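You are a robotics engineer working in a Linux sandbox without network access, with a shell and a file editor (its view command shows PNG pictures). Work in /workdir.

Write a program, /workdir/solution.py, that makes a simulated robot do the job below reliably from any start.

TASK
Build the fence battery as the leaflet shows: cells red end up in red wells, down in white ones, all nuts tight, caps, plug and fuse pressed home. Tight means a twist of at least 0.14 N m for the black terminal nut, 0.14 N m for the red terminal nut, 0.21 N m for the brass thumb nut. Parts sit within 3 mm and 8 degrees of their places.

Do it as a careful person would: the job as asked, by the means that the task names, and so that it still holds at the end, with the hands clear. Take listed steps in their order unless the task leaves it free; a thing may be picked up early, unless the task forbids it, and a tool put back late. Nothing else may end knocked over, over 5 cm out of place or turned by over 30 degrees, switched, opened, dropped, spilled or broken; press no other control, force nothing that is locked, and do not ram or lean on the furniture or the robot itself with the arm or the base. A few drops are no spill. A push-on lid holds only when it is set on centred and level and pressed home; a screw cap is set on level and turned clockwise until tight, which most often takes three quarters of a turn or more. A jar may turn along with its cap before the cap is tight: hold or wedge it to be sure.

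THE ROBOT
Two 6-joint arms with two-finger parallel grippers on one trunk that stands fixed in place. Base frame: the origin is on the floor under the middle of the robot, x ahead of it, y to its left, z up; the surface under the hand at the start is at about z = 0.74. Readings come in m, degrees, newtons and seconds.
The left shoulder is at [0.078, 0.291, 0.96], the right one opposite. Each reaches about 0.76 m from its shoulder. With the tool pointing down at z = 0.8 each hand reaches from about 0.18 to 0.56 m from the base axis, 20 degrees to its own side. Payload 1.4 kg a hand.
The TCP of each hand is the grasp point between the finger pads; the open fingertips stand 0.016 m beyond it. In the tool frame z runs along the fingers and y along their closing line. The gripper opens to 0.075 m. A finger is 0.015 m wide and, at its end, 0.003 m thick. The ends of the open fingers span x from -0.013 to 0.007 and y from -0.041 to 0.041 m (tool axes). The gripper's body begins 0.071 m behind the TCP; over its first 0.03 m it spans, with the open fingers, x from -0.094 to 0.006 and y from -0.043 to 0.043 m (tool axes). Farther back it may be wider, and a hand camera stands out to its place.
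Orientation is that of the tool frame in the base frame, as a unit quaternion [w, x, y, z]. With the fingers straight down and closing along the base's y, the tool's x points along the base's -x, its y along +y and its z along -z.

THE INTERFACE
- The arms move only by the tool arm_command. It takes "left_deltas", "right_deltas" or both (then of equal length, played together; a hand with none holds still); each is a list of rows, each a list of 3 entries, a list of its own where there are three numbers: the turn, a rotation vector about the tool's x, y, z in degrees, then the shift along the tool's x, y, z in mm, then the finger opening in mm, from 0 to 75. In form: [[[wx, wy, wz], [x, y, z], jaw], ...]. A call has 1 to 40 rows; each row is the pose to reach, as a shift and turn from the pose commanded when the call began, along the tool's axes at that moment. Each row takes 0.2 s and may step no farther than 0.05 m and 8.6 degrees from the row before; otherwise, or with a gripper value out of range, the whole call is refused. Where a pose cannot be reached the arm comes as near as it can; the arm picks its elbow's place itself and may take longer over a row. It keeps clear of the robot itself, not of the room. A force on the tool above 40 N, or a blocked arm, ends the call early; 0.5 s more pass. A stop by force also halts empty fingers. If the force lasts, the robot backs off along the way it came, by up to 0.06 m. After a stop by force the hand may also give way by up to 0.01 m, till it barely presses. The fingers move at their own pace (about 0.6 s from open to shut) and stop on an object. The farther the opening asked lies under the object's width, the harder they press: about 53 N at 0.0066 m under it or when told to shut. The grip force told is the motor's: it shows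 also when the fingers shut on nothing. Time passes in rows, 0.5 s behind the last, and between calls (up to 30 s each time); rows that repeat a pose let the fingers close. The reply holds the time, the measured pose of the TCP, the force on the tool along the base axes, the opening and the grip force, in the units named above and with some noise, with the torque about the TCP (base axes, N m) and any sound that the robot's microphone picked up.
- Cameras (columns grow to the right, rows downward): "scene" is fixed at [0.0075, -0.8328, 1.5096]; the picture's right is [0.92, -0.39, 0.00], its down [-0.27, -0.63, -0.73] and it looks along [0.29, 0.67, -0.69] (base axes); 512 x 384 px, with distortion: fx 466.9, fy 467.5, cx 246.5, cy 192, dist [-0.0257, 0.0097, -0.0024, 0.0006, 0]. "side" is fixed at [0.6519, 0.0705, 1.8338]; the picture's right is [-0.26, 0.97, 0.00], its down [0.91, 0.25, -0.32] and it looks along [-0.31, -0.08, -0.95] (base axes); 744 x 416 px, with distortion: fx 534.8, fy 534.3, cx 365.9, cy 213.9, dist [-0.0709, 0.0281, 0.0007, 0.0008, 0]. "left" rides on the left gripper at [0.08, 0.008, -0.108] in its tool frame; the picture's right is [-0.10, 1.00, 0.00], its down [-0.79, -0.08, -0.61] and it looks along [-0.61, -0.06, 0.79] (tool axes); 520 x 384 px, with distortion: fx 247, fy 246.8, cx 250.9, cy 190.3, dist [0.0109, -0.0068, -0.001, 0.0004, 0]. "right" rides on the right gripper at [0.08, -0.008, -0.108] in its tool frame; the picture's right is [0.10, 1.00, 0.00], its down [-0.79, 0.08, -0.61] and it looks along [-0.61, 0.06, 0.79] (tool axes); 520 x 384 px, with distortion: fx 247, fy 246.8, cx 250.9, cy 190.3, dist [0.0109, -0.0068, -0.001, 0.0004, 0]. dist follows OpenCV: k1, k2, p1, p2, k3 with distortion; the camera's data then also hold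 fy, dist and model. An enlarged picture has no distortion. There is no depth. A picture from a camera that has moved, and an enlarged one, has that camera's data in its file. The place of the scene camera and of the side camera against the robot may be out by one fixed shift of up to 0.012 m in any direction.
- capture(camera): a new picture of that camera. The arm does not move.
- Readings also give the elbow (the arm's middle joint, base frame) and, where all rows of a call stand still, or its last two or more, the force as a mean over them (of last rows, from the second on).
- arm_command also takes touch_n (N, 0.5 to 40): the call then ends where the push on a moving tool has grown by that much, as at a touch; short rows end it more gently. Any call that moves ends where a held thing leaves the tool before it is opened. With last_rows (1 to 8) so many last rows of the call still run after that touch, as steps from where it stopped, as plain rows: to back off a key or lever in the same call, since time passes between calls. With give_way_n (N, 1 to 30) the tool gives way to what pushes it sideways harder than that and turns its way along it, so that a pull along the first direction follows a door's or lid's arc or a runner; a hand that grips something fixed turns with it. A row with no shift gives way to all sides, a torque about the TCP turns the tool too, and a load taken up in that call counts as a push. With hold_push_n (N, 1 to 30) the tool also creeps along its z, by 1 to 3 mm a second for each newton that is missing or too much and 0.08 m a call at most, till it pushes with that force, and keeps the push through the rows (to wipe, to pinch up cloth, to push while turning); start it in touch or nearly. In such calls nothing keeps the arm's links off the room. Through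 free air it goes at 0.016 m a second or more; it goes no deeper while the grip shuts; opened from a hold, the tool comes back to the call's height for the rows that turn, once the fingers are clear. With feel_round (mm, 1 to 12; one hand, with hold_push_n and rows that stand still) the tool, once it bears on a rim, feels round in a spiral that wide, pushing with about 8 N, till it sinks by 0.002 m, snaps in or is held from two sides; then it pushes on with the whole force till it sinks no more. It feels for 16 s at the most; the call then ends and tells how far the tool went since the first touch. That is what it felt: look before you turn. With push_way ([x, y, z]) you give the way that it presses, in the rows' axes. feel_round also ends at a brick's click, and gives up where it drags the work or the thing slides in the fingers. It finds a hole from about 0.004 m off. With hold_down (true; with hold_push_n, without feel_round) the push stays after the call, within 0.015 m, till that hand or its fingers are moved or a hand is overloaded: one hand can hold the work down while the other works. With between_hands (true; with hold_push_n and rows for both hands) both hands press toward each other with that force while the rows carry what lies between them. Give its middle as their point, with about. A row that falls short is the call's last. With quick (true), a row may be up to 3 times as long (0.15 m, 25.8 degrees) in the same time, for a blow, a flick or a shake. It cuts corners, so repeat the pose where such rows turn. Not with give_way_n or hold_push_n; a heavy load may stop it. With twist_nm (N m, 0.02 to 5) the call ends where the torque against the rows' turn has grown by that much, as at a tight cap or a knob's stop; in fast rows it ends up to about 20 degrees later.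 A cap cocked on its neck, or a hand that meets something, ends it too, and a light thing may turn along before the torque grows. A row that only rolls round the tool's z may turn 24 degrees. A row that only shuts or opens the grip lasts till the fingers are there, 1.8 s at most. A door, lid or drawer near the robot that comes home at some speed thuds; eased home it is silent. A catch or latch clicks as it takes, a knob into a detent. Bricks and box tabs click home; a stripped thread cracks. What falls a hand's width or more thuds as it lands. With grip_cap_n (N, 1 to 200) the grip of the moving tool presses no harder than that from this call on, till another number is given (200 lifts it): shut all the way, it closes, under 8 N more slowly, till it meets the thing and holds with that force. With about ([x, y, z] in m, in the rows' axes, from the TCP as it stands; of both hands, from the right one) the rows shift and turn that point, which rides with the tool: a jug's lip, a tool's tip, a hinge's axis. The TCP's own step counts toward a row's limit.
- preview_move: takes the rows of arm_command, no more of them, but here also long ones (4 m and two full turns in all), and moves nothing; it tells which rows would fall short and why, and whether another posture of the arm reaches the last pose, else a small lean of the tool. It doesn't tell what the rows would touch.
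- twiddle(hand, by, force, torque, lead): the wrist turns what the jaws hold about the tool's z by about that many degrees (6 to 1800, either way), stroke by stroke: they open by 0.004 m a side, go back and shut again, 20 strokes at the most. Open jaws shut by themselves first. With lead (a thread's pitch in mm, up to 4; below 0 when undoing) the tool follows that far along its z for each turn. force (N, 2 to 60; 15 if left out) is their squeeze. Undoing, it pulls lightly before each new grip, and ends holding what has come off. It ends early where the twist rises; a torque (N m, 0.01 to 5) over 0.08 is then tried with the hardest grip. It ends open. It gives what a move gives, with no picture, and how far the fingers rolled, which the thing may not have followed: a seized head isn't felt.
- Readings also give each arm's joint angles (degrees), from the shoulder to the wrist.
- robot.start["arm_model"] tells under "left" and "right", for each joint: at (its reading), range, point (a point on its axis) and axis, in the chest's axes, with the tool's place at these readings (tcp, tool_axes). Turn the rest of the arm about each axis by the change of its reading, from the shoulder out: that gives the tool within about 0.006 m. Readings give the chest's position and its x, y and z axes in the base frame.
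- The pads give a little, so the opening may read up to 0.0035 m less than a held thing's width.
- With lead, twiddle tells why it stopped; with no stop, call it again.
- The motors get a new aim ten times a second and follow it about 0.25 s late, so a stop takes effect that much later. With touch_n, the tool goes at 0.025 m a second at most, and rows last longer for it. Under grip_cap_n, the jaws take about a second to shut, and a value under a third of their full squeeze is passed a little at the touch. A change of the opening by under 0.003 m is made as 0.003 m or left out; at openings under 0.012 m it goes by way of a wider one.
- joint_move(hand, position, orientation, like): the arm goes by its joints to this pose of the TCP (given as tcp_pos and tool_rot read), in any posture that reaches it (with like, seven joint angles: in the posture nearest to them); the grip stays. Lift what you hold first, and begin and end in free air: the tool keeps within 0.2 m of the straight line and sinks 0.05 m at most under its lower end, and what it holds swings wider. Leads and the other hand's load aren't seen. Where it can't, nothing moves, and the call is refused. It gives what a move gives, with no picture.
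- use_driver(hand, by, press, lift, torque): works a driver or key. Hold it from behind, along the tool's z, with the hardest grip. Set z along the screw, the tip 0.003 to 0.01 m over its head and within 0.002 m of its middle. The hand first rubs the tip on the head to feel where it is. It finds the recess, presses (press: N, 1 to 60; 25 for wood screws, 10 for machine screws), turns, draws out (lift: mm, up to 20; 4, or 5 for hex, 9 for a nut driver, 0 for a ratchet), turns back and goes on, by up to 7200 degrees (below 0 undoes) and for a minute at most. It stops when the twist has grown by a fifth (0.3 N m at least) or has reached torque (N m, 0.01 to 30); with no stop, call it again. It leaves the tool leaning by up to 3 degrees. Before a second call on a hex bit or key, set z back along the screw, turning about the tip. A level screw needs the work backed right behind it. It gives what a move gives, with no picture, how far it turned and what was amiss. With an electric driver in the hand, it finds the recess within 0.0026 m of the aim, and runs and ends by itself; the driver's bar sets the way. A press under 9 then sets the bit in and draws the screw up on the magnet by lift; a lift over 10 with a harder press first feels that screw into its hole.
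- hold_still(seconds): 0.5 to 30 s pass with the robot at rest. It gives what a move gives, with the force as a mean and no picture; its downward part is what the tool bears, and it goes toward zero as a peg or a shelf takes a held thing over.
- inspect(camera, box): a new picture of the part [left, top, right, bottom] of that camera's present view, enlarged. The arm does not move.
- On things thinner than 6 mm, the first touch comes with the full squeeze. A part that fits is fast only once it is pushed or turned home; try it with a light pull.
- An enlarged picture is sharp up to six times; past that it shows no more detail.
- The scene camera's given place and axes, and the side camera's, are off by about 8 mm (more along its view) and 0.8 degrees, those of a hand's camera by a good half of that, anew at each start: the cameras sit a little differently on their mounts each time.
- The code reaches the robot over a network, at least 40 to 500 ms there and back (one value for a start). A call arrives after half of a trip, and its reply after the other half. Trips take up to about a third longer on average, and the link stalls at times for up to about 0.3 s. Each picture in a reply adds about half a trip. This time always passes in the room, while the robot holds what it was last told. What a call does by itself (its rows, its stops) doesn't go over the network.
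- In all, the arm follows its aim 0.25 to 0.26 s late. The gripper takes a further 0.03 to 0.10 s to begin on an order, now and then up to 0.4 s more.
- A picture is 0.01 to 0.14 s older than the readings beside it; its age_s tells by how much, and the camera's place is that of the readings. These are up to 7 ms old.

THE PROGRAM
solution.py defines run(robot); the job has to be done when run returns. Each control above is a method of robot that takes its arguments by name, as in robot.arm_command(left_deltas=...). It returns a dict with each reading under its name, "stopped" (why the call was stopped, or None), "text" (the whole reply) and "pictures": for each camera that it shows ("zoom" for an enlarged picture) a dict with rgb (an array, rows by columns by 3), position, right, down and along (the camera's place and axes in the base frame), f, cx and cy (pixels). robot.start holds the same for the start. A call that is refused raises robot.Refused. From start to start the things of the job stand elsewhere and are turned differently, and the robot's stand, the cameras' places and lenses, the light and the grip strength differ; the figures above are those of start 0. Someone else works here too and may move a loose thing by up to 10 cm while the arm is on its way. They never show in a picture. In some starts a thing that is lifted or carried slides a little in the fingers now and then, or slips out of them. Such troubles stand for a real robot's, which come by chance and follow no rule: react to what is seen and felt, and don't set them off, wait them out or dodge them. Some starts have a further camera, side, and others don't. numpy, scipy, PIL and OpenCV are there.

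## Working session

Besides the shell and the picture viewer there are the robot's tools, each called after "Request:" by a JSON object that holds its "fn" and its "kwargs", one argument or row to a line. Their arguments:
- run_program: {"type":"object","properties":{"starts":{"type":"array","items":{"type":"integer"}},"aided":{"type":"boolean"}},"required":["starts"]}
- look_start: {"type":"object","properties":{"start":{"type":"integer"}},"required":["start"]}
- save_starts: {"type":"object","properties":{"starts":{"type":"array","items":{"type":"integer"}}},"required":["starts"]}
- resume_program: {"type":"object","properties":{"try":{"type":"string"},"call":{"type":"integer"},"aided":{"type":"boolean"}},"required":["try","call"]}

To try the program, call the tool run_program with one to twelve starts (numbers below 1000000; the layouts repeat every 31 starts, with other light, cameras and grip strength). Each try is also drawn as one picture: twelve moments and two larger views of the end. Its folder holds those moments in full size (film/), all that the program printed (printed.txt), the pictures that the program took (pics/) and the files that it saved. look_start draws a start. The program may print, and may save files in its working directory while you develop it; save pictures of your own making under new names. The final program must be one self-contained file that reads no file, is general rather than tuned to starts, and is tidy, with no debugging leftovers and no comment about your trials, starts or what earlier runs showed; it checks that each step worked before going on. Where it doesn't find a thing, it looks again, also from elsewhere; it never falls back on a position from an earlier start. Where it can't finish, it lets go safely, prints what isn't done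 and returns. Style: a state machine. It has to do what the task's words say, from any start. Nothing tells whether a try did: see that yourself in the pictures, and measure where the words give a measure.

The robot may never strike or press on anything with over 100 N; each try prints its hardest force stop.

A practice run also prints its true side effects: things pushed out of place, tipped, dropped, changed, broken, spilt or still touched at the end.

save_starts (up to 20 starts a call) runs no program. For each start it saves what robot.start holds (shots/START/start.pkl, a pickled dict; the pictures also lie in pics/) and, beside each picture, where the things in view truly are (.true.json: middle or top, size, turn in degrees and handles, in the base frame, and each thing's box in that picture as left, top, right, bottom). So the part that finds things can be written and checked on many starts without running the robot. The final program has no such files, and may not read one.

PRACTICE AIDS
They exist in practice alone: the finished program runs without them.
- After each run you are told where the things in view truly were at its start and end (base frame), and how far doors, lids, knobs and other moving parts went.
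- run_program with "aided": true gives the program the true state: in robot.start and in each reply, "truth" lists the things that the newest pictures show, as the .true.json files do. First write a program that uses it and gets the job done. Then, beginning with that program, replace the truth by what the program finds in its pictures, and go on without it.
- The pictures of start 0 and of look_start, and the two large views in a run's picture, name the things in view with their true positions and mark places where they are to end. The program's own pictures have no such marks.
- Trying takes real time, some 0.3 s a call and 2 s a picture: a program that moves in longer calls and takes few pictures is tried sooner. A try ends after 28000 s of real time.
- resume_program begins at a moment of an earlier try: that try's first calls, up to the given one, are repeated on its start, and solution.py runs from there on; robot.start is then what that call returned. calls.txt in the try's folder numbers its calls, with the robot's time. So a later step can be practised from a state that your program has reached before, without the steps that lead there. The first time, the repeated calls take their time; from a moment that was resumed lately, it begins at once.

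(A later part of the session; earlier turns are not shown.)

```bash
cd /workdir && ls && wc -l src/*.py dev/*.py && cat src/a_geom.py
```

```text
__pycache__
build.py
core.py
dev
pics
runs
sheet.py
sheet2.py
shots
showtruth.py
solution.py
src
start0
v
   280 src/a_geom.py
   133 src/b_models.py
   180 src/c_vision.py
   317 src/d_arm.py
    84 src/e_find.py
   232 src/g_bench.py
   148 src/h_plan.py
    45 dev/ba.py
     5 dev/ed.py
    40 dev/err.py
    11 dev/f1.py
    42 dev/hfit.py
     9 dev/k1.py
     7 dev/k2.py
    33 dev/kin.py
    34 dev/lab.py
    23 dev/m1.py
    10 dev/m2.py
    17 dev/m3.py
    21 dev/m4.py
    10 dev/m5.py
     6 dev/m6.py
    22 dev/m7.py
    78 dev/meas.py
    15 dev/mont.py
    11 dev/o1.py
    13 dev/o2.py
    30 dev/p1.py
    22 dev/reach.py
    58 dev/rec.py
    10 dev/show.py
    10 dev/t_find.py
   135 dev/vis.py
    52 dev/x.py
  2143 total
from copy import copy

import cv2
import numpy as np
from numpy.linalg import inv, norm
from scipy.spatial import ConvexHull
from scipy.spatial.transform import Rotation

MM = 1e-3
DEG = np.pi / 180
UP = np.array([0., 0., 1.])
CROSS = np.array([np.cross(np.eye(3), axis).ravel() for axis in np.eye(3)])
DOWNWARD = np.diag([-1., 1., -1.])
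TABLE_Z = 0.740
TRAY_Z = 0.749


class Trouble(Exception):
    """A step did not work."""


# ---------------------------------------------------------------- rigid motions

def skew(v):
    v = np.asarray(v, float)
    return (v @ CROSS).reshape(v.shape + (3,))


def turn(v):
    """Rotation matrices of rotation vectors."""
    k = skew(v)
    angle = np.sqrt((k * k).sum((-1, -2), keepdims=True) / 2) + 1e-12
    return np.eye(3) + np.sin(angle) / angle * k + (1 - np.cos(angle)) / angle ** 2 * k @ k


def about(axis, angle):
    """Rotation matrices about x, y or z (0, 1 or 2)."""
    return turn(np.multiply.outer(angle, np.eye(3)[axis]))


def rotvec(rot):
    return Rotation.from_matrix(rot).as_rotvec()


def frame(pos=(0, 0, 0), rot=np.eye(3)):
    m = np.zeros(np.broadcast_shapes(np.shape(pos)[:-1], rot.shape[:-2]) + (4, 4))
    m[..., :3, :3], m[..., :3, 3], m[..., 3, 3] = rot, pos, 1
    return m


def level(pos, yaw=0.):
    return frame(pos, about(2, yaw))


def apply(m, points):
    """Points given in the frame m, or in each of several frames, in outer coordinates."""
    return np.asarray(points) @ m[..., :3, :3].swapaxes(-1, -2) + (m[:3, 3] if m.ndim == 2 else m[..., None, :3, 3])


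def screw(x):
    return frame(x[:3], turn(x[3:]))


def gap(a, b):
    """Shift and turn from frame a to frame b, along the outer axes."""
    return np.concatenate([b[..., :3, 3] - a[..., :3, 3], rotvec(b[..., :3, :3] @ a[..., :3, :3].swapaxes(-1, -2))], -1)


def moved(m, x):
    """Frame m shifted (and, with six numbers, turned about its origin) along the outer axes."""
    x = np.asarray(x, float)
    return frame(m[..., :3, 3] + x[..., :3], turn(x[..., 3:]) @ m[..., :3, :3] if x.shape[-1] > 3 else m[..., :3, :3])


def raised(m, height):
    return moved(m, np.multiply.outer(height, UP))


def yaw_of(m):
    return np.arctan2(m[..., 1, 0], m[..., 0, 0])


def lean_of(m):
    return np.arccos(np.clip(m[2, 2], -1, 1))


def wrap(angle, period=2 * np.pi):
    return (angle + period / 2) % period - period / 2


def unit(v):
    return v / (norm(v, axis=-1, keepdims=True) + 1e-12)


def pointing(yaw, tilt):
    """Tool axes: fingers down, tilted ahead along the heading yaw, closing line level."""
    return about(2, yaw) @ about(1, -tilt) @ DOWNWARD


# ---------------------------------------------------------------- solids and ray casting

COLOURS = dict(
    yellow=(225, 195, 50), red=(200, 50, 45), white=(215, 210, 205), black=(55, 52, 52),
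    steel=(160, 155, 155), blue=(55, 105, 180), brass=(190, 135, 35), copper=(190, 105, 50),
    green=(40, 170, 75), orange=(240, 125, 35), wood=(235, 180, 120), table=(115, 135, 100),
    glass=(165, 180, 185), finger=(45, 45, 47))
LOOKS = dict(
    blue=lambda r, g, b: (b > 1.25 * r) & (b > 1.05 * g),
    red=lambda r, g, b: (r > 1.4 * g) & (g < 1.25 * b + 12),
    orange=lambda r, g, b: (r > 1.35 * g) & (g > 1.25 * b),
    green=lambda r, g, b: (g > 1.6 * r) & (g > 1.15 * b),
    black=lambda r, g, b: (g < 125) & (np.maximum(r, g) - b < .45 * g + 14) & (b < 1.2 * r + 10),
    white=lambda r, g, b: (b > .78 * r) & (r > .94 * g) & (g > 110),
    brass=lambda r, g, b: ((b < .6 * g) & (r > g) & (r < 2.1 * g)) | (g > 235),
    copper=lambda r, g, b: ((r > 1.25 * g) & (g > 1.1 * b)) | (r > 245),
    table=lambda r, g, b: (g > .93 * r) & (g > 1.05 * b))


class Prism:
    """An upright cylinder (size: radius), cone (top: upper radius) or box (size: two half widths), in mm.

    edges names the outlines that show in pictures: top, bottom, sides, hole."""

    def __init__(self, size, z0, z1, colour, at=(0, 0), hole=0, edges='ts', top=None):
        self.size, self.hole, self.at = (np.array(v, float) * MM for v in (size, hole, at))
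        self.round = self.size.ndim == 0
        self.z0, self.z1, self.colour, self.edges = z0 * MM, z1 * MM, colour, edges
        self.top = self.size if top is None else np.array(top * MM)
        self.taper = 0. if top is None else (top - size) / (z1 - z0)

    @staticmethod
    def _between(start, way, low, high):
        way = np.where(np.abs(way) < 1e-9, 1e-9, way)
        a, b = (low - start) / way, (high - start) / way
        return np.minimum(a, b), np.maximum(a, b)

    def _walls(self, eye, rays, size, taper=0.):
        q = eye[:2] - self.at
        if size.ndim:
            a, b = self._between(q, rays[:, :2], -size, size)
            return a.max(1), b.min(1)
        radius, growth = size + taper * (eye[2] - self.z0), taper * rays[:, 2]
        a, b = (rays[:, :2] ** 2).sum(1) - growth ** 2 + 1e-12, rays[:, :2] @ q - radius * growth
        disc = b * b - a * (q @ q - radius ** 2)
        root = np.sqrt(np.maximum(disc, 0))
        enter = np.where((a < 0) & (growth < 0), -np.inf, (-b - root) / a)
        return np.where(disc > 0, enter, np.inf), np.where((a < 0) & (growth > 0), np.inf, (root - b) / a)

    def hit(self, eye, rays):
        """Where the rays enter and leave, and how bright the face is that they meet."""
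        a, b = self._walls(eye, rays, self.size, self.taper)
        za, zb = self._between(eye[2], rays[:, 2], self.z0, self.z1)
        enter, shade = np.maximum(a, za), np.where(za > a, 1., .75)
        if self.hole.any():
            h0, h1 = self._walls(eye, rays, self.hole)
            inside = (h0 <= enter) & (enter < h1)
            enter, shade = np.where(inside, h1, enter), np.where(inside, .45, shade)
        return enter, np.minimum(b, zb), shade

    def _loop(self, size, z, step):
        if not size.ndim:
            a = np.linspace(0, 2 * np.pi, max(12, int(2 * np.pi * size / step)), endpoint=False)
            ring = self.at + size * np.c_[np.cos(a), np.sin(a)]
            return [(np.c_[ring, np.full(len(a), z)], np.c_[-np.sin(a), np.cos(a), 0 * a])]
        c = self.at + size * np.array([[1, 1], [-1, 1], [-1, -1], [1, -1], [1, 1]])
        return [segment([*p, z], [*q, z], step) for p, q in zip(c, c[1:])]

    def outline(self, eye, step):
        parts = []
        for key, size, z in (('t', self.top, self.z1), ('b', self.size, self.z0), ('h', self.hole, self.z1)):
            if key in self.edges:
                parts += self._loop(size, z, step)
        if 's' in self.edges:
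            q, radius, ways = eye[:2] - self.at, self.size + self.taper * (eye[2] - self.z0), []
            if not self.round:
                ways = np.array([[1, 1], [-1, 1], [-1, -1], [1, -1]])
            elif norm(q) > 1.1 * abs(radius):
                a = np.arctan2(q[1], q[0]) + np.array([1, -1]) * np.arccos(radius / norm(q))
                ways = np.c_[np.cos(a), np.sin(a)]
            parts += [segment([*self.at + self.size * w, self.z0], [*self.at + self.top * w, self.z1], step) for w in ways]
        return parts

    def corners(self):
        a = np.arange(16) * np.pi / 8
        ways = np.c_[np.cos(a), np.sin(a)] if self.round else np.array([[1, 1], [-1, 1], [-1, -1], [1, -1]])
        return np.vstack([np.c_[self.at + size * ways, np.full(len(ways), z)] for size, z in ((self.size, self.z0), (self.top, self.z1))])


class Hull:
    """The convex solid round some corners (mm), with the lines of it that show in pictures."""

    def __init__(self, corners, colour, lines=()):
        self.points = np.array(corners) * MM
        self.planes = np.unique(ConvexHull(self.points).equations.round(7), axis=0)
        self.colour, self.lines = colour, np.array(lines, float) * MM

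    def hit(self, eye, rays):
        slope = rays @ self.planes[:, :3].T
        slope = np.where(np.abs(slope) < 1e-9, 1e-9, slope)
        t = -(self.planes[:, :3] @ eye + self.planes[:, 3]) / slope
        return np.where(slope < 0, t, -np.inf).max(1), np.where(slope > 0, t, np.inf).min(1), np.ones(len(rays))

    def outline(self, eye, step):
        return [segment(a, b, step) for a, b in self.lines]

    def corners(self):
        return self.points


def segment(a, b, step):
    a, b = np.array(a), np.array(b)
    n = max(1, int(norm(b - a) / step))
    return a + np.outer((np.arange(n) + .5) / n, b - a), np.tile(unit(b - a), (n, 1))


class Shape:
    """Solids that make up one rigid thing."""

    def __init__(self, *solids):
        self.solids = solids
        self.pieces = [solid.corners() for solid in solids]
        self.corners = np.vstack(self.pieces)
        self.middle = (self.corners.min(0) + self.corners.max(0)) / 2
        self.radius = norm(self.corners - self.middle, axis=1).max()

    def around(self, pose, margin):
        """Points round the thing at this pose, with a margin to all sides."""
        return (apply(pose, self.corners)[:, None] + circle(margin, 4)).reshape(-1, 3)


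def cast(scene, eye, rays):
    """Distance, plain colour and name of the colour of what the rays meet first in a list of (pose, shape)."""
    depth, colour, paint = np.full(len(rays), np.inf), np.full((len(rays), 3), 110.), np.full(len(rays), '', object)
    for pose, shape in scene:
        start, ways = apply(inv(pose), eye), rays @ pose[:3, :3]
        ahead = shape.middle - start
        near = np.flatnonzero((ways @ ahead) ** 2 > ahead @ ahead - shape.radius ** 2)
        for solid in shape.solids if len(near) else ():
            enter, leave, shade = solid.hit(start, ways[near])
            first = (enter < leave) & (enter > 0) & (enter < depth[near])
            depth[near[first]], paint[near[first]] = enter[first], solid.colour
            colour[near[first]] = np.outer(shade[first], COLOURS[solid.colour])
    return depth, colour, paint


def heights(scene, points):
    """The height of a scene at the spots of these points."""
    eye = points.mean(0) + 30 * UP
    rays = unit(points - eye)
    return eye[2] + cast(scene, eye, rays)[0] * rays[:, 2]


def circle(radius, count):
    angles = np.arange(count) * 2 * np.pi / count
    return radius * np.c_[np.cos(angles), np.sin(angles), 0 * angles]


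class Relief:
    """The height of a scene at each spot, with the things made wider by each of several margins."""

    MARGINS = np.array([0, 1.5, 3, 5, 8, 12]) * MM
    CORNER, CELLS = np.array([-.1, -.8]), (1600, 1000)

    def __init__(self, scene):
        self.maps = np.zeros((len(self.MARGINS),) + self.CELLS, np.int16)
        pieces = [apply(pose, piece) for pose, shape in scene for piece in shape.pieces]
        for piece in sorted((p for p in pieces if p[:, 2].max() > TABLE_Z + MM), key=lambda p: p[:, 2].max()):
            outline = cv2.convexHull(np.int32((piece[:, :2] - self.CORNER) / MM * 16))
            top = round((piece[:, 2].max() - TABLE_Z) / MM)
            for heights, margin in zip(self.maps, self.MARGINS):
                cv2.fillConvexPoly(heights, outline, top, shift=4)
                if margin:
                    cv2.polylines(heights, [outline], True, top, int(2 * margin / MM), shift=4)

    def room(self, points):
        """For each set of points the widest margin that they all keep; below zero if one lies inside a thing."""
        cell = np.clip(np.rint((points[..., :2] - self.CORNER) / MM).astype(int), 0, np.array(self.CELLS[::-1]) - 1)
        kept = (self.maps[:, cell[..., 1], cell[..., 0]] < (points[..., 2] - TABLE_Z) / MM).all(-1).sum(0)
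        return np.r_[-MM, self.MARGINS][kept]
```

```bash
cd /workdir && cat src/b_models.py
```

```text
# ---------------------------------------------------------------- the things (mm)

WELLS = [((x, y), colour) for x in (50, 2) for y, colour in ((76, 'red'), (28, 'white'), (-28, 'red'), (-76, 'white'))]
POSTS = [(26, 52), (26, -52)]
TERMINALS = dict(black=(-62, 98.2), red=(-62, -98.2))
SOCKET, FUSE_SLOT = (-62, -34.1), (-62, 34.1)

HOLDER = Shape(
    Prism((85, 135), 0, 5, 'steel', edges='t'), Prism((52, 105), 5, 13.2, 'black', (26, 0), edges='t'),
    Prism((21.9, 124.5), 5, 48.2, 'yellow', (-62, 0)), Prism(12.5, 48, 62.2, 'steel', SOCKET, hole=8.1, edges='th'),
    Prism((5.9, 15.4), 48.8, 63, 'black', FUSE_SLOT, edges='tsb'),
    *(Prism(20.9, 13.2, 34, colour, at, hole=16.1, edges='tsh') for at, colour in WELLS),
    *(Prism((5.9, 5.9), 13.2, 91, 'black', at) for at in POSTS), *(Prism(4, 91, 130.3, 'steel', at) for at in POSTS),
    *(solid for colour, at in TERMINALS.items() for solid in (
        Prism(15.9, 48, 51.1, colour, at, edges='t'), Prism(9, 51, 54, 'brass', at, edges='t'),
        Prism(2.9, 54, 67.5, 'brass', at, edges=''))))
TABLE = (np.eye(4), Shape(Prism((3000, 3000), 700, TABLE_Z / MM, 'table', edges='')))
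STAND = Shape(Prism((105, 400), 700, 925, 'black', (20, 0), edges=''))
BOARD = [[(x + z * .42, y, z) for x in (0, 3) for y in (212, -212) for z in (low, low + 50)] for low in range(0, 300, 50)]
LEAFLET = Shape(Hull(BOARD[0], 'white', [(BOARD[0][0], BOARD[0][2]), BOARD[0][:2], BOARD[0][2:4]]),
                *(Hull(slab, 'white') for slab in BOARD[1:]), Prism((100, 212), 0, 300, 'white', (226, 0), edges=''))
WOOD = (np.eye(4), Shape(Prism((3000, 3000), 700, TRAY_Z / MM, 'wood', edges='')))


def tray(half_width, *fittings):
    return Shape(Prism((166, half_width), 0, 9, 'wood', edges='tb'), *fittings)


ROW = (93, 31, -31, -93)
LEFT_TRAY = tray(136.5, *(Prism(21.3, 9, 22.5, 'wood', (x, y), hole=17.5, edges='tsh') for x in (55.5, 120.2) for y in ROW),
                 Prism(12.9, 9, 22.3, 'wood', (-30, -93), hole=8.7, edges='tsh'), Prism((6, 16), 9, 22.3, 'wood', (-30, -31), edges=''),
                 *(Prism(2.2, 9, 14, 'wood', (-30, y), edges='') for y in ROW[:2]))
RIGHT_TRAY = tray(135, *(Prism((41, 3.5), 9, 17, 'wood', (115, y), edges='') for y in (75, -75)),
                  *(Prism(4, 9, 18, 'wood', (19.5, y), edges='') for y in (60, -60)),
                  *(Prism(3, 9, 15, 'wood', (-62, y), edges='') for y in ROW))


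class Kind:
    """A kind of part, standing as it is fitted, with its foot at the origin.

    widths: its width between the fingers, for a round grip one number, else one for each quarter turn of the hand.
    holds: the heights above its foot to which the fingertips may come down, the best first.
    sides: how many ways round it fits; 0 for any.
    lies: if it can fall over, how far from its foot it is then gripped, and the height of its axis."""

    def __init__(self, name, shape, widths, holds, sides=0, weight=0., lies=None):
        self.name, self.shape, self.widths, self.holds = name, shape, widths, np.array(holds) * MM
        self.sides, self.weight, self.height = sides, weight, shape.corners[:, 2].max()
        self.skin = np.vstack([shape.corners] + [p for solid in shape.solids for p, _ in solid.outline(UP, 6 * MM)])
        turns = np.arange(0, 360 / sides, 10) * DEG if sides else [0.]
        self.standing = [level([0, 0, 0], yaw) for yaw in turns]
        self.waist, self.fallen = None, []
        if lies:
            self.waist, axis = np.array(lies) * MM
            self.fallen = [level([0, 0, axis], yaw) @ frame([-self.height / 2, 0, 0], about(1, np.pi / 2))
                           for yaw in np.arange(0, 360, 15) * DEG]


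def cell(name, low, high, split, disc):
    return Kind(name, Shape(Prism(16, 1, split, low, edges='sb'), Prism(16, split, 68.6, high, edges='tsb'),
                            Prism(16, 68.6, 69.6, high, edges='t', top=15), Prism(disc, 0, 70, 'steel', edges='t')),
                32, (50, 55, 59), weight=1.4, lies=(45, 16))


def terminal_nut(colour):
    return Kind(colour + ' terminal nut', Shape(Prism(13.4, 0, 16, colour, edges='sb'), Prism(13.4, 16, 20, colour, top=12.5),
                                                Prism(9, 20, 21, colour, edges='', top=3)), 27, (3.5, 7.5), lies=(9, 13.4))


SHEET = [(x * a, y * b, z) for a, b in ((37.1, 28), (34.5, 34.5), (28, 37.1)) for x in (1, -1) for y in (1, -1) for z in (0, 2)]
SHEET_EDGES = [[(x * 37.1, y, 2) if flip else (y, x * 37.1, 2) for y in (-25, 25)] for x in (1, -1) for flip in (0, 1)]

CELL_UP = cell('cell, red end up', 'blue', 'red', 59, 6.5)
CELL_DOWN = cell('cell, red end down', 'red', 'blue', 11, 13.6)
PLATE = Kind('link plate', Shape(Hull(SHEET, 'copper', SHEET_EDGES), Prism(13.05, 2, 16, 'black', hole=(6.25, 6.25), edges='tsbh')),
             26, (4.5, 7.5), 4)
THUMB_NUT = Kind('brass thumb nut', Shape(Prism(13.9, 0, 13.8, 'brass', hole=4.6, edges='tsbh')), 28, (3, 6.5), lies=(7, 14))
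GUARD = Kind('guard', Shape(Prism((44, 100), 0, 4, 'glass', edges='t'), Prism((26, 7.3), 4, 24, 'black', edges='tsb'),
                            *(Prism(4.9, 0, 4.1, 'wood', (0, y), edges='t') for y in (52, -52))), (14.6, 52), (8,), 2)
CAP = Kind('white cap', Shape(Prism(9, 0, 14.5, 'white', edges='tsb'), Prism(9, 14.5, 18, 'white', top=7)), 18, (5.5,), lies=(9, 9))
BLACK_NUT, RED_NUT = terminal_nut('black'), terminal_nut('red')
FUSE = Kind('fuse', Shape(Prism((4.1, 14), 11, 31, 'orange', edges='tsb'), Prism((1, 9), 0, 11, 'steel', edges='')), (28, 8.2), (17,), 2, lies=(22, 4.1))
PLUG = Kind('plug', Shape(Prism(7.65, .5, 12.5, 'brass', edges='sb'), Prism(11.75, 12.5, 23.6, 'black', edges='tsb'),
                          Prism(11, 23.6, 29, 'green', edges='sb', top=9.5), Prism(9.5, 29, 33, 'green', top=7)),
            23.5, (15.5,), lies=(18, 11.75))


class Part:
    """One loose part: where it is known to be, or how it sits in a hand."""

    def __init__(self, kind, pose=None):
        self.kind, self.pose, self.in_hand, self.fitted = kind, pose, None, False


def fingers(opening, rim=0.):
    """The two fingers as their camera sees them, in the tool's frame; rim makes them that much thicker."""
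    solids = []
    for side in (1, -1):
        def section(near, far, z_near, z_far, inner, outer, far_inner, far_outer):
            return [(x, side * (opening / 2 + y), z) for x, z, ys in
                    ((near + rim, z_near, (inner - rim, outer + rim)), (far - rim, z_far, (far_inner - rim, far_outer + rim))) for y in ys]
        tip = section(7, -5, 13 + 2 * rim, 13 + 2 * rim, -.4, 2.8, -.4, 2.8)
        knee = section(7, -28.3, -13, -13, .8, 7.5, .8, 7.5)
        root = section(7, -49, -58, -36, 3.3, 26.2, 1.8, 7.5)
        solids += [Hull(tip + knee, 'finger', [(tip[1], knee[1]), (tip[2], knee[2]), (tip[0], tip[1])]),
                   Hull(knee + root, 'finger', [(knee[1], root[1]), (knee[2], root[2])])]
    return solids


def gripper_shadow(opening):
    """A shape that covers all that the gripper hides from its camera."""
    roots = [Prism((52, 26), -200, -52, 'finger', (-42, side * (opening / 2 + 24)), edges='') for side in (1, -1)]
    return Shape(*fingers(opening, 1.2), *roots, Prism((55, 50), -200, -62, 'finger', (-45, 0), edges=''))


def hand_points(opening):
    """Points on the skin of the gripper, its motor and its camera, in the tool's frame."""
    points = []
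    for z in (16, 12, 7, 2, -4, -10, -16, -23, -30, -37, -44, -51, -57, -64):
        far = np.interp(-z, [-16, 36, 48, 57], [-5, -51, -70, -94])
        thick = np.interp(-z, [-16, 13, 57], [3, 7.5, 26])
        for x in np.linspace(far, 7, int((7 - far) / 7) + 2):
            outer = min(thick, 3 + .75 * (x - far) + max(0, -z - 30) * .6)
            across = np.linspace(0, outer, int(outer / 7) + 2) if x in (far, 7) else (0, outer)
            points += [(x, side * (opening / 2 + y), z) for y in across for side in (1, -1)]
    points += [(x, y, -63 if abs(y) < opening / 2 else -68) for x in np.linspace(-94, 8, 15) for y in np.linspace(-44, 44, 13)]
    points += [(x, y, -90) for x in (-94, 8) for y in np.linspace(-44, 44, 13)]
    points += [(x, y, z) for x, z in ((68, -112), (80, -100), (92, -100), (106, -112), (106, -128)) for y in np.linspace(-23, 23, 7)]
    points += [(x, y, -116) for x in np.arange(-10, 70, 7) for y in (-10, 0, 10)]
    points += [(-44 + r * np.cos(a), r * np.sin(a), z) for r, z in ((32, -130), (42, -170), (55, -210)) for a in np.arange(20) * np.pi / 10]
    return np.array(points) * MM
```

```bash
cd /workdir && cat src/c_vision.py
```

```text
# ---------------------------------------------------------------- pictures

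CHROMA = 2.5


def tones(rgb):
    """Colours on a scale on which hue counts for more than light and shade do."""
    logs = np.log(rgb + 35)
    return (CHROMA * logs - (CHROMA - 1) * logs.mean(-1, keepdims=True)) / 2


class View:
    """A picture without distortion and the pose of the camera that took it."""

    def __init__(self, picture):
        self.rgb, self.f = picture['rgb'], picture['f']
        self.centre = np.array([picture['cx'], picture['cy']])
        if 'dist' in picture:
            lens = np.array([[self.f, 0, picture['cx']], [0, picture['fy'], picture['cy']], [0, 0, 1]])
            plain = np.array([[self.f, 0, picture['cx']], [0, self.f, picture['cy']], [0, 0, 1]])
            self.rgb = cv2.undistort(self.rgb, lens, np.array(picture['dist'], float), None, plain)
        axes = np.c_[picture['right'], picture['down'], picture['along']]
        self.read = frame(picture['position'], Rotation.from_matrix(axes).as_matrix())
        self.pose = self.read
        self.smooth = cv2.GaussianBlur(self.rgb.astype(np.float32), (0, 0), .8)
        self.tones, self.riders = tones(self.smooth), []

    def pixels(self, points):
        q = apply(inv(self.pose), points)
        return self.centre + self.f * q[..., :2] / np.maximum(q[..., 2:], MM)

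    def rays(self, uv):
        uv = np.reshape(uv, (-1, 2))
        return unit(np.c_[(uv - self.centre) / self.f, np.ones(len(uv))] @ self.pose[:3, :3].T)

    def ground(self, uv, z):
        """The points at height z that these pixels show."""
        rays, eye = self.rays(uv), self.pose[:3, 3]
        return eye + rays * ((z - eye[2]) / np.minimum(rays[:, 2:], -.05))

    @staticmethod
    def sample(image, uv):
        uv = uv.astype(np.float32)
        return cv2.remap(image, uv[..., 0], uv[..., 1], cv2.INTER_LINEAR, borderMode=cv2.BORDER_REPLICATE)

    def inside(self, uv, rim=3):
        return (uv > rim).all(-1) & (uv < np.array(self.rgb.shape[1::-1]) - 1 - rim).all(-1)

    def carried(self):
        """The shapes that ride with the camera: the fingers and what they hold."""
        return [(self.pose @ pose, shape) for pose, shape in self.riders]


class Edges:
    """Points on the outline of a thing that a view should show, with the colour step across each."""

    def __init__(self, view, pose, shape, others, step):
        eye = view.pose[:3, 3]
        parts = [(*part, np.full(len(part[0]), k)) for k, solid in enumerate(shape.solids)
                 for part in solid.outline(apply(inv(pose), eye), step)]
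        points, along, owner = (np.concatenate(x) for x in zip(*parts))
        world = apply(pose, points)
        uv = view.pixels(world)
        keep = view.inside(uv) & ((world - eye) @ view.pose[:3, 2] > .02)
        points, along, owner, world, uv = (x[keep] for x in (points, along, owner, world, uv))
        normal = unit(view.pixels(apply(pose, points + along * 1e-4)) - uv)[:, ::-1] * [-1, 1]
        probes = np.vstack([uv + normal * side for side in (.3, -.3, 2.5, -2.5)])
        depth, colour, _ = cast([(pose, shape)] + others + view.carried(), eye, view.rays(probes))
        depth, colour = depth.reshape(4, -1), colour.reshape(4, -1, 3)
        far, change = norm(world - eye, axis=1), tones(colour[0]) - tones(colour[1])
        keep = ((depth[:2].max(0) > far - 1.5 * MM) & (depth[:2].min(0) > far - 4 * MM)
                & (norm(change, axis=1) > .15) & (np.abs(colour[:2] - colour[2:]).sum((0, 2)) < 1))
        self.view, self.pose = view, pose
        self.points, self.owner, self.uv, self.normal, self.change = (
            x[keep] for x in (points, owner, uv, normal, unit(change)))

    def __len__(self):
        return len(self.points)

    def _along(self, uv):
        """The picture's colour at these pixels, measured along each point's expected step."""
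        return np.einsum('pkc,pc->pk', self.view.sample(self.view.tones, uv), self.change)

    def peaks(self, reach):
        """Offsets across the outline at which the picture has such a step, and how clear each is."""
        offsets = np.arange(-reach - 2, reach + 2.1, .5)
        line = self._along(self.uv[:, None] + self.normal[:, None] * offsets[:, None])
        step = np.maximum(line[:, 4:] - line[:, :-4], 0)
        a, m, b = step[:, :-2], step[:, 1:-1], step[:, 2:]
        peak = (m > a) & (m >= b) & (m > .025)
        place = offsets[3:-3] + peak * .25 * (a - b) / np.minimum(a + b - 2 * m, -1e-6)
        return place, peak * np.minimum(m / .15, 1) * np.minimum(m / (m.max(1, keepdims=True) + 1e-6) + .3, 1)

    def slopes(self):
        """Pixels across the outline for each unit of shift and turn of the thing."""
        return np.stack([((self.view.pixels(apply(self.pose @ screw(x), self.points)) - self.uv) * self.normal).sum(1)
                         for x in np.eye(6) * 1e-5], 1) / 1e-5

    def scores(self, poses, across):
        """How well the outline fits, from 0 to the number of its points, with the thing at each of these poses."""
        total = []
        for some in np.array_split(poses, len(poses) // 4000 + 1):
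            uv = self.view.pixels(apply(some, self.points)).swapaxes(0, 1)
            side = self.normal[:, None] * max(across, 1.5)
            step = self._along(uv + side) - self._along(uv - side)
            total.append((np.clip(step / .2, -.4, 1) * self.view.inside(uv)).sum(0))
        return np.concatenate(total)


class Faces:
    """Points on the faces of a thing that a view should show, with their colours."""

    def __init__(self, view, pose, shape, others):
        eye, uv = view.pose[:3, 3], view.pixels(apply(pose, shape.corners))
        grid = np.stack(np.meshgrid(*np.linspace(uv.min(0), uv.max(0), 15)[1:-1].T), -1).reshape(-1, 2)
        rays = view.rays(grid)
        depth, _, paint = cast([(pose, shape)], eye, rays)
        solid = np.isin(paint, list(LOOKS))
        keep = solid & view.inside(grid) & (depth < cast(others + view.carried(), eye, rays)[0] + MM)
        self.view, self.shown = view, keep.sum() / max(1, solid.sum())
        self.points, self.paint = apply(inv(pose), eye + rays[keep] * depth[keep, None]), paint[keep]

    def likeness(self, poses, most=200):
        """The share of the points that have their colour, with the thing at each of these poses."""
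        shares = []
        for name in set(self.paint):
            points = self.points[self.paint == name]
            uv = self.view.pixels(apply(poses, points[::len(points) // most + 1]))
            shares.append((LOOKS[name](*np.moveaxis(self.view.sample(self.view.smooth, uv), -1, 0)).mean(-1), len(points) ** .5))
        return sum(share * weight for share, weight in shares) / sum(w for _, w in shares) if shares else np.zeros(len(poses))


def search(views, guess, shape, others, reach, stride, step=2 * MM, axes=np.eye(3)):
    """The pose on a grid round a guess at which a thing's outline fits best, and how well (0 to 1).

    reach gives the extent of the grid along three axes and as a turn about the vertical."""
    edges = [e for e in (Edges(v, guess, shape, others, step) for v in views) if len(e)]
    count = sum(map(len, edges))
    if count < 8:
        return guess, 0.
    strides = [stride] * 3 + [stride / shape.radius * 1.3]
    grid = np.stack(np.meshgrid(*(np.arange(-int(r / s), int(r / s) + 1) * s for r, s in zip(reach, strides))), -1).reshape(-1, 4)
    poses = moved(guess, np.c_[grid[:, :3] @ axes.T, np.outer(grid[:, 3], UP)])
    score = sum(e.scores(poses, .7 * stride * e.view.f / norm(guess[:3, 3] - e.view.pose[:3, 3])) for e in edges) / count
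    best = (score - .03 * ((grid / (np.array(reach) + 1e-9)) ** 2).sum(1)).argmax()
    return poses[best], score[best]


class Fit:
    """The pose near a guess at which a thing's outline meets the edges in one or more views.

    spread holds the expected error of the guess along and about the thing's own axes."""

    FLAW, INDEPENDENT = .25 * MM, 60

    def __init__(self, views, guess, shape, others, spread, reaches=(10, 5, 3), step=3 * MM):
        self.pose, self.score, self.info, self.count = guess, 0., np.zeros((6, 6)), 0
        prior, drift = np.diag(1 / np.asarray(spread, float) ** 2), np.zeros(6)
        for reach in reaches:
            self.edges = [e for e in (Edges(v, self.pose, shape, others, step) for v in views) if len(e)]
            self.count = sum(map(len, self.edges))
            if self.count < 8:
                self.score = 0.
                return
            place, weight = (np.concatenate(x) for x in zip(*(e.peaks(reach) for e in self.edges)))
            slopes, x = np.concatenate([e.slopes() for e in self.edges]), np.zeros(6)
            flaw = (self.FLAW * norm(slopes[:, :3], axis=1)) ** 2
            share = 1 / (1 + self.count / self.INDEPENDENT)
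            for blur in np.geomspace(reach * .6, max(.6, reach * .15), 8):
                w = weight * np.exp(-.5 * ((place - (slopes @ x)[:, None]) / blur) ** 2)
                total = w.sum(1)
                self.found = total / (total + .15)
                weighted = slopes.T * self.found * share / (.3 * blur ** 2 + .1 + flaw)
                self.info = weighted @ slopes
                x = np.linalg.solve(self.info + prior, weighted @ ((w * place).sum(1) / (total + 1e-9)) - prior @ drift)
            self.pose = self.pose @ screw(x)
            drift = gap(np.eye(4), inv(guess) @ self.pose)
            self.score = float(self.found.mean())
```

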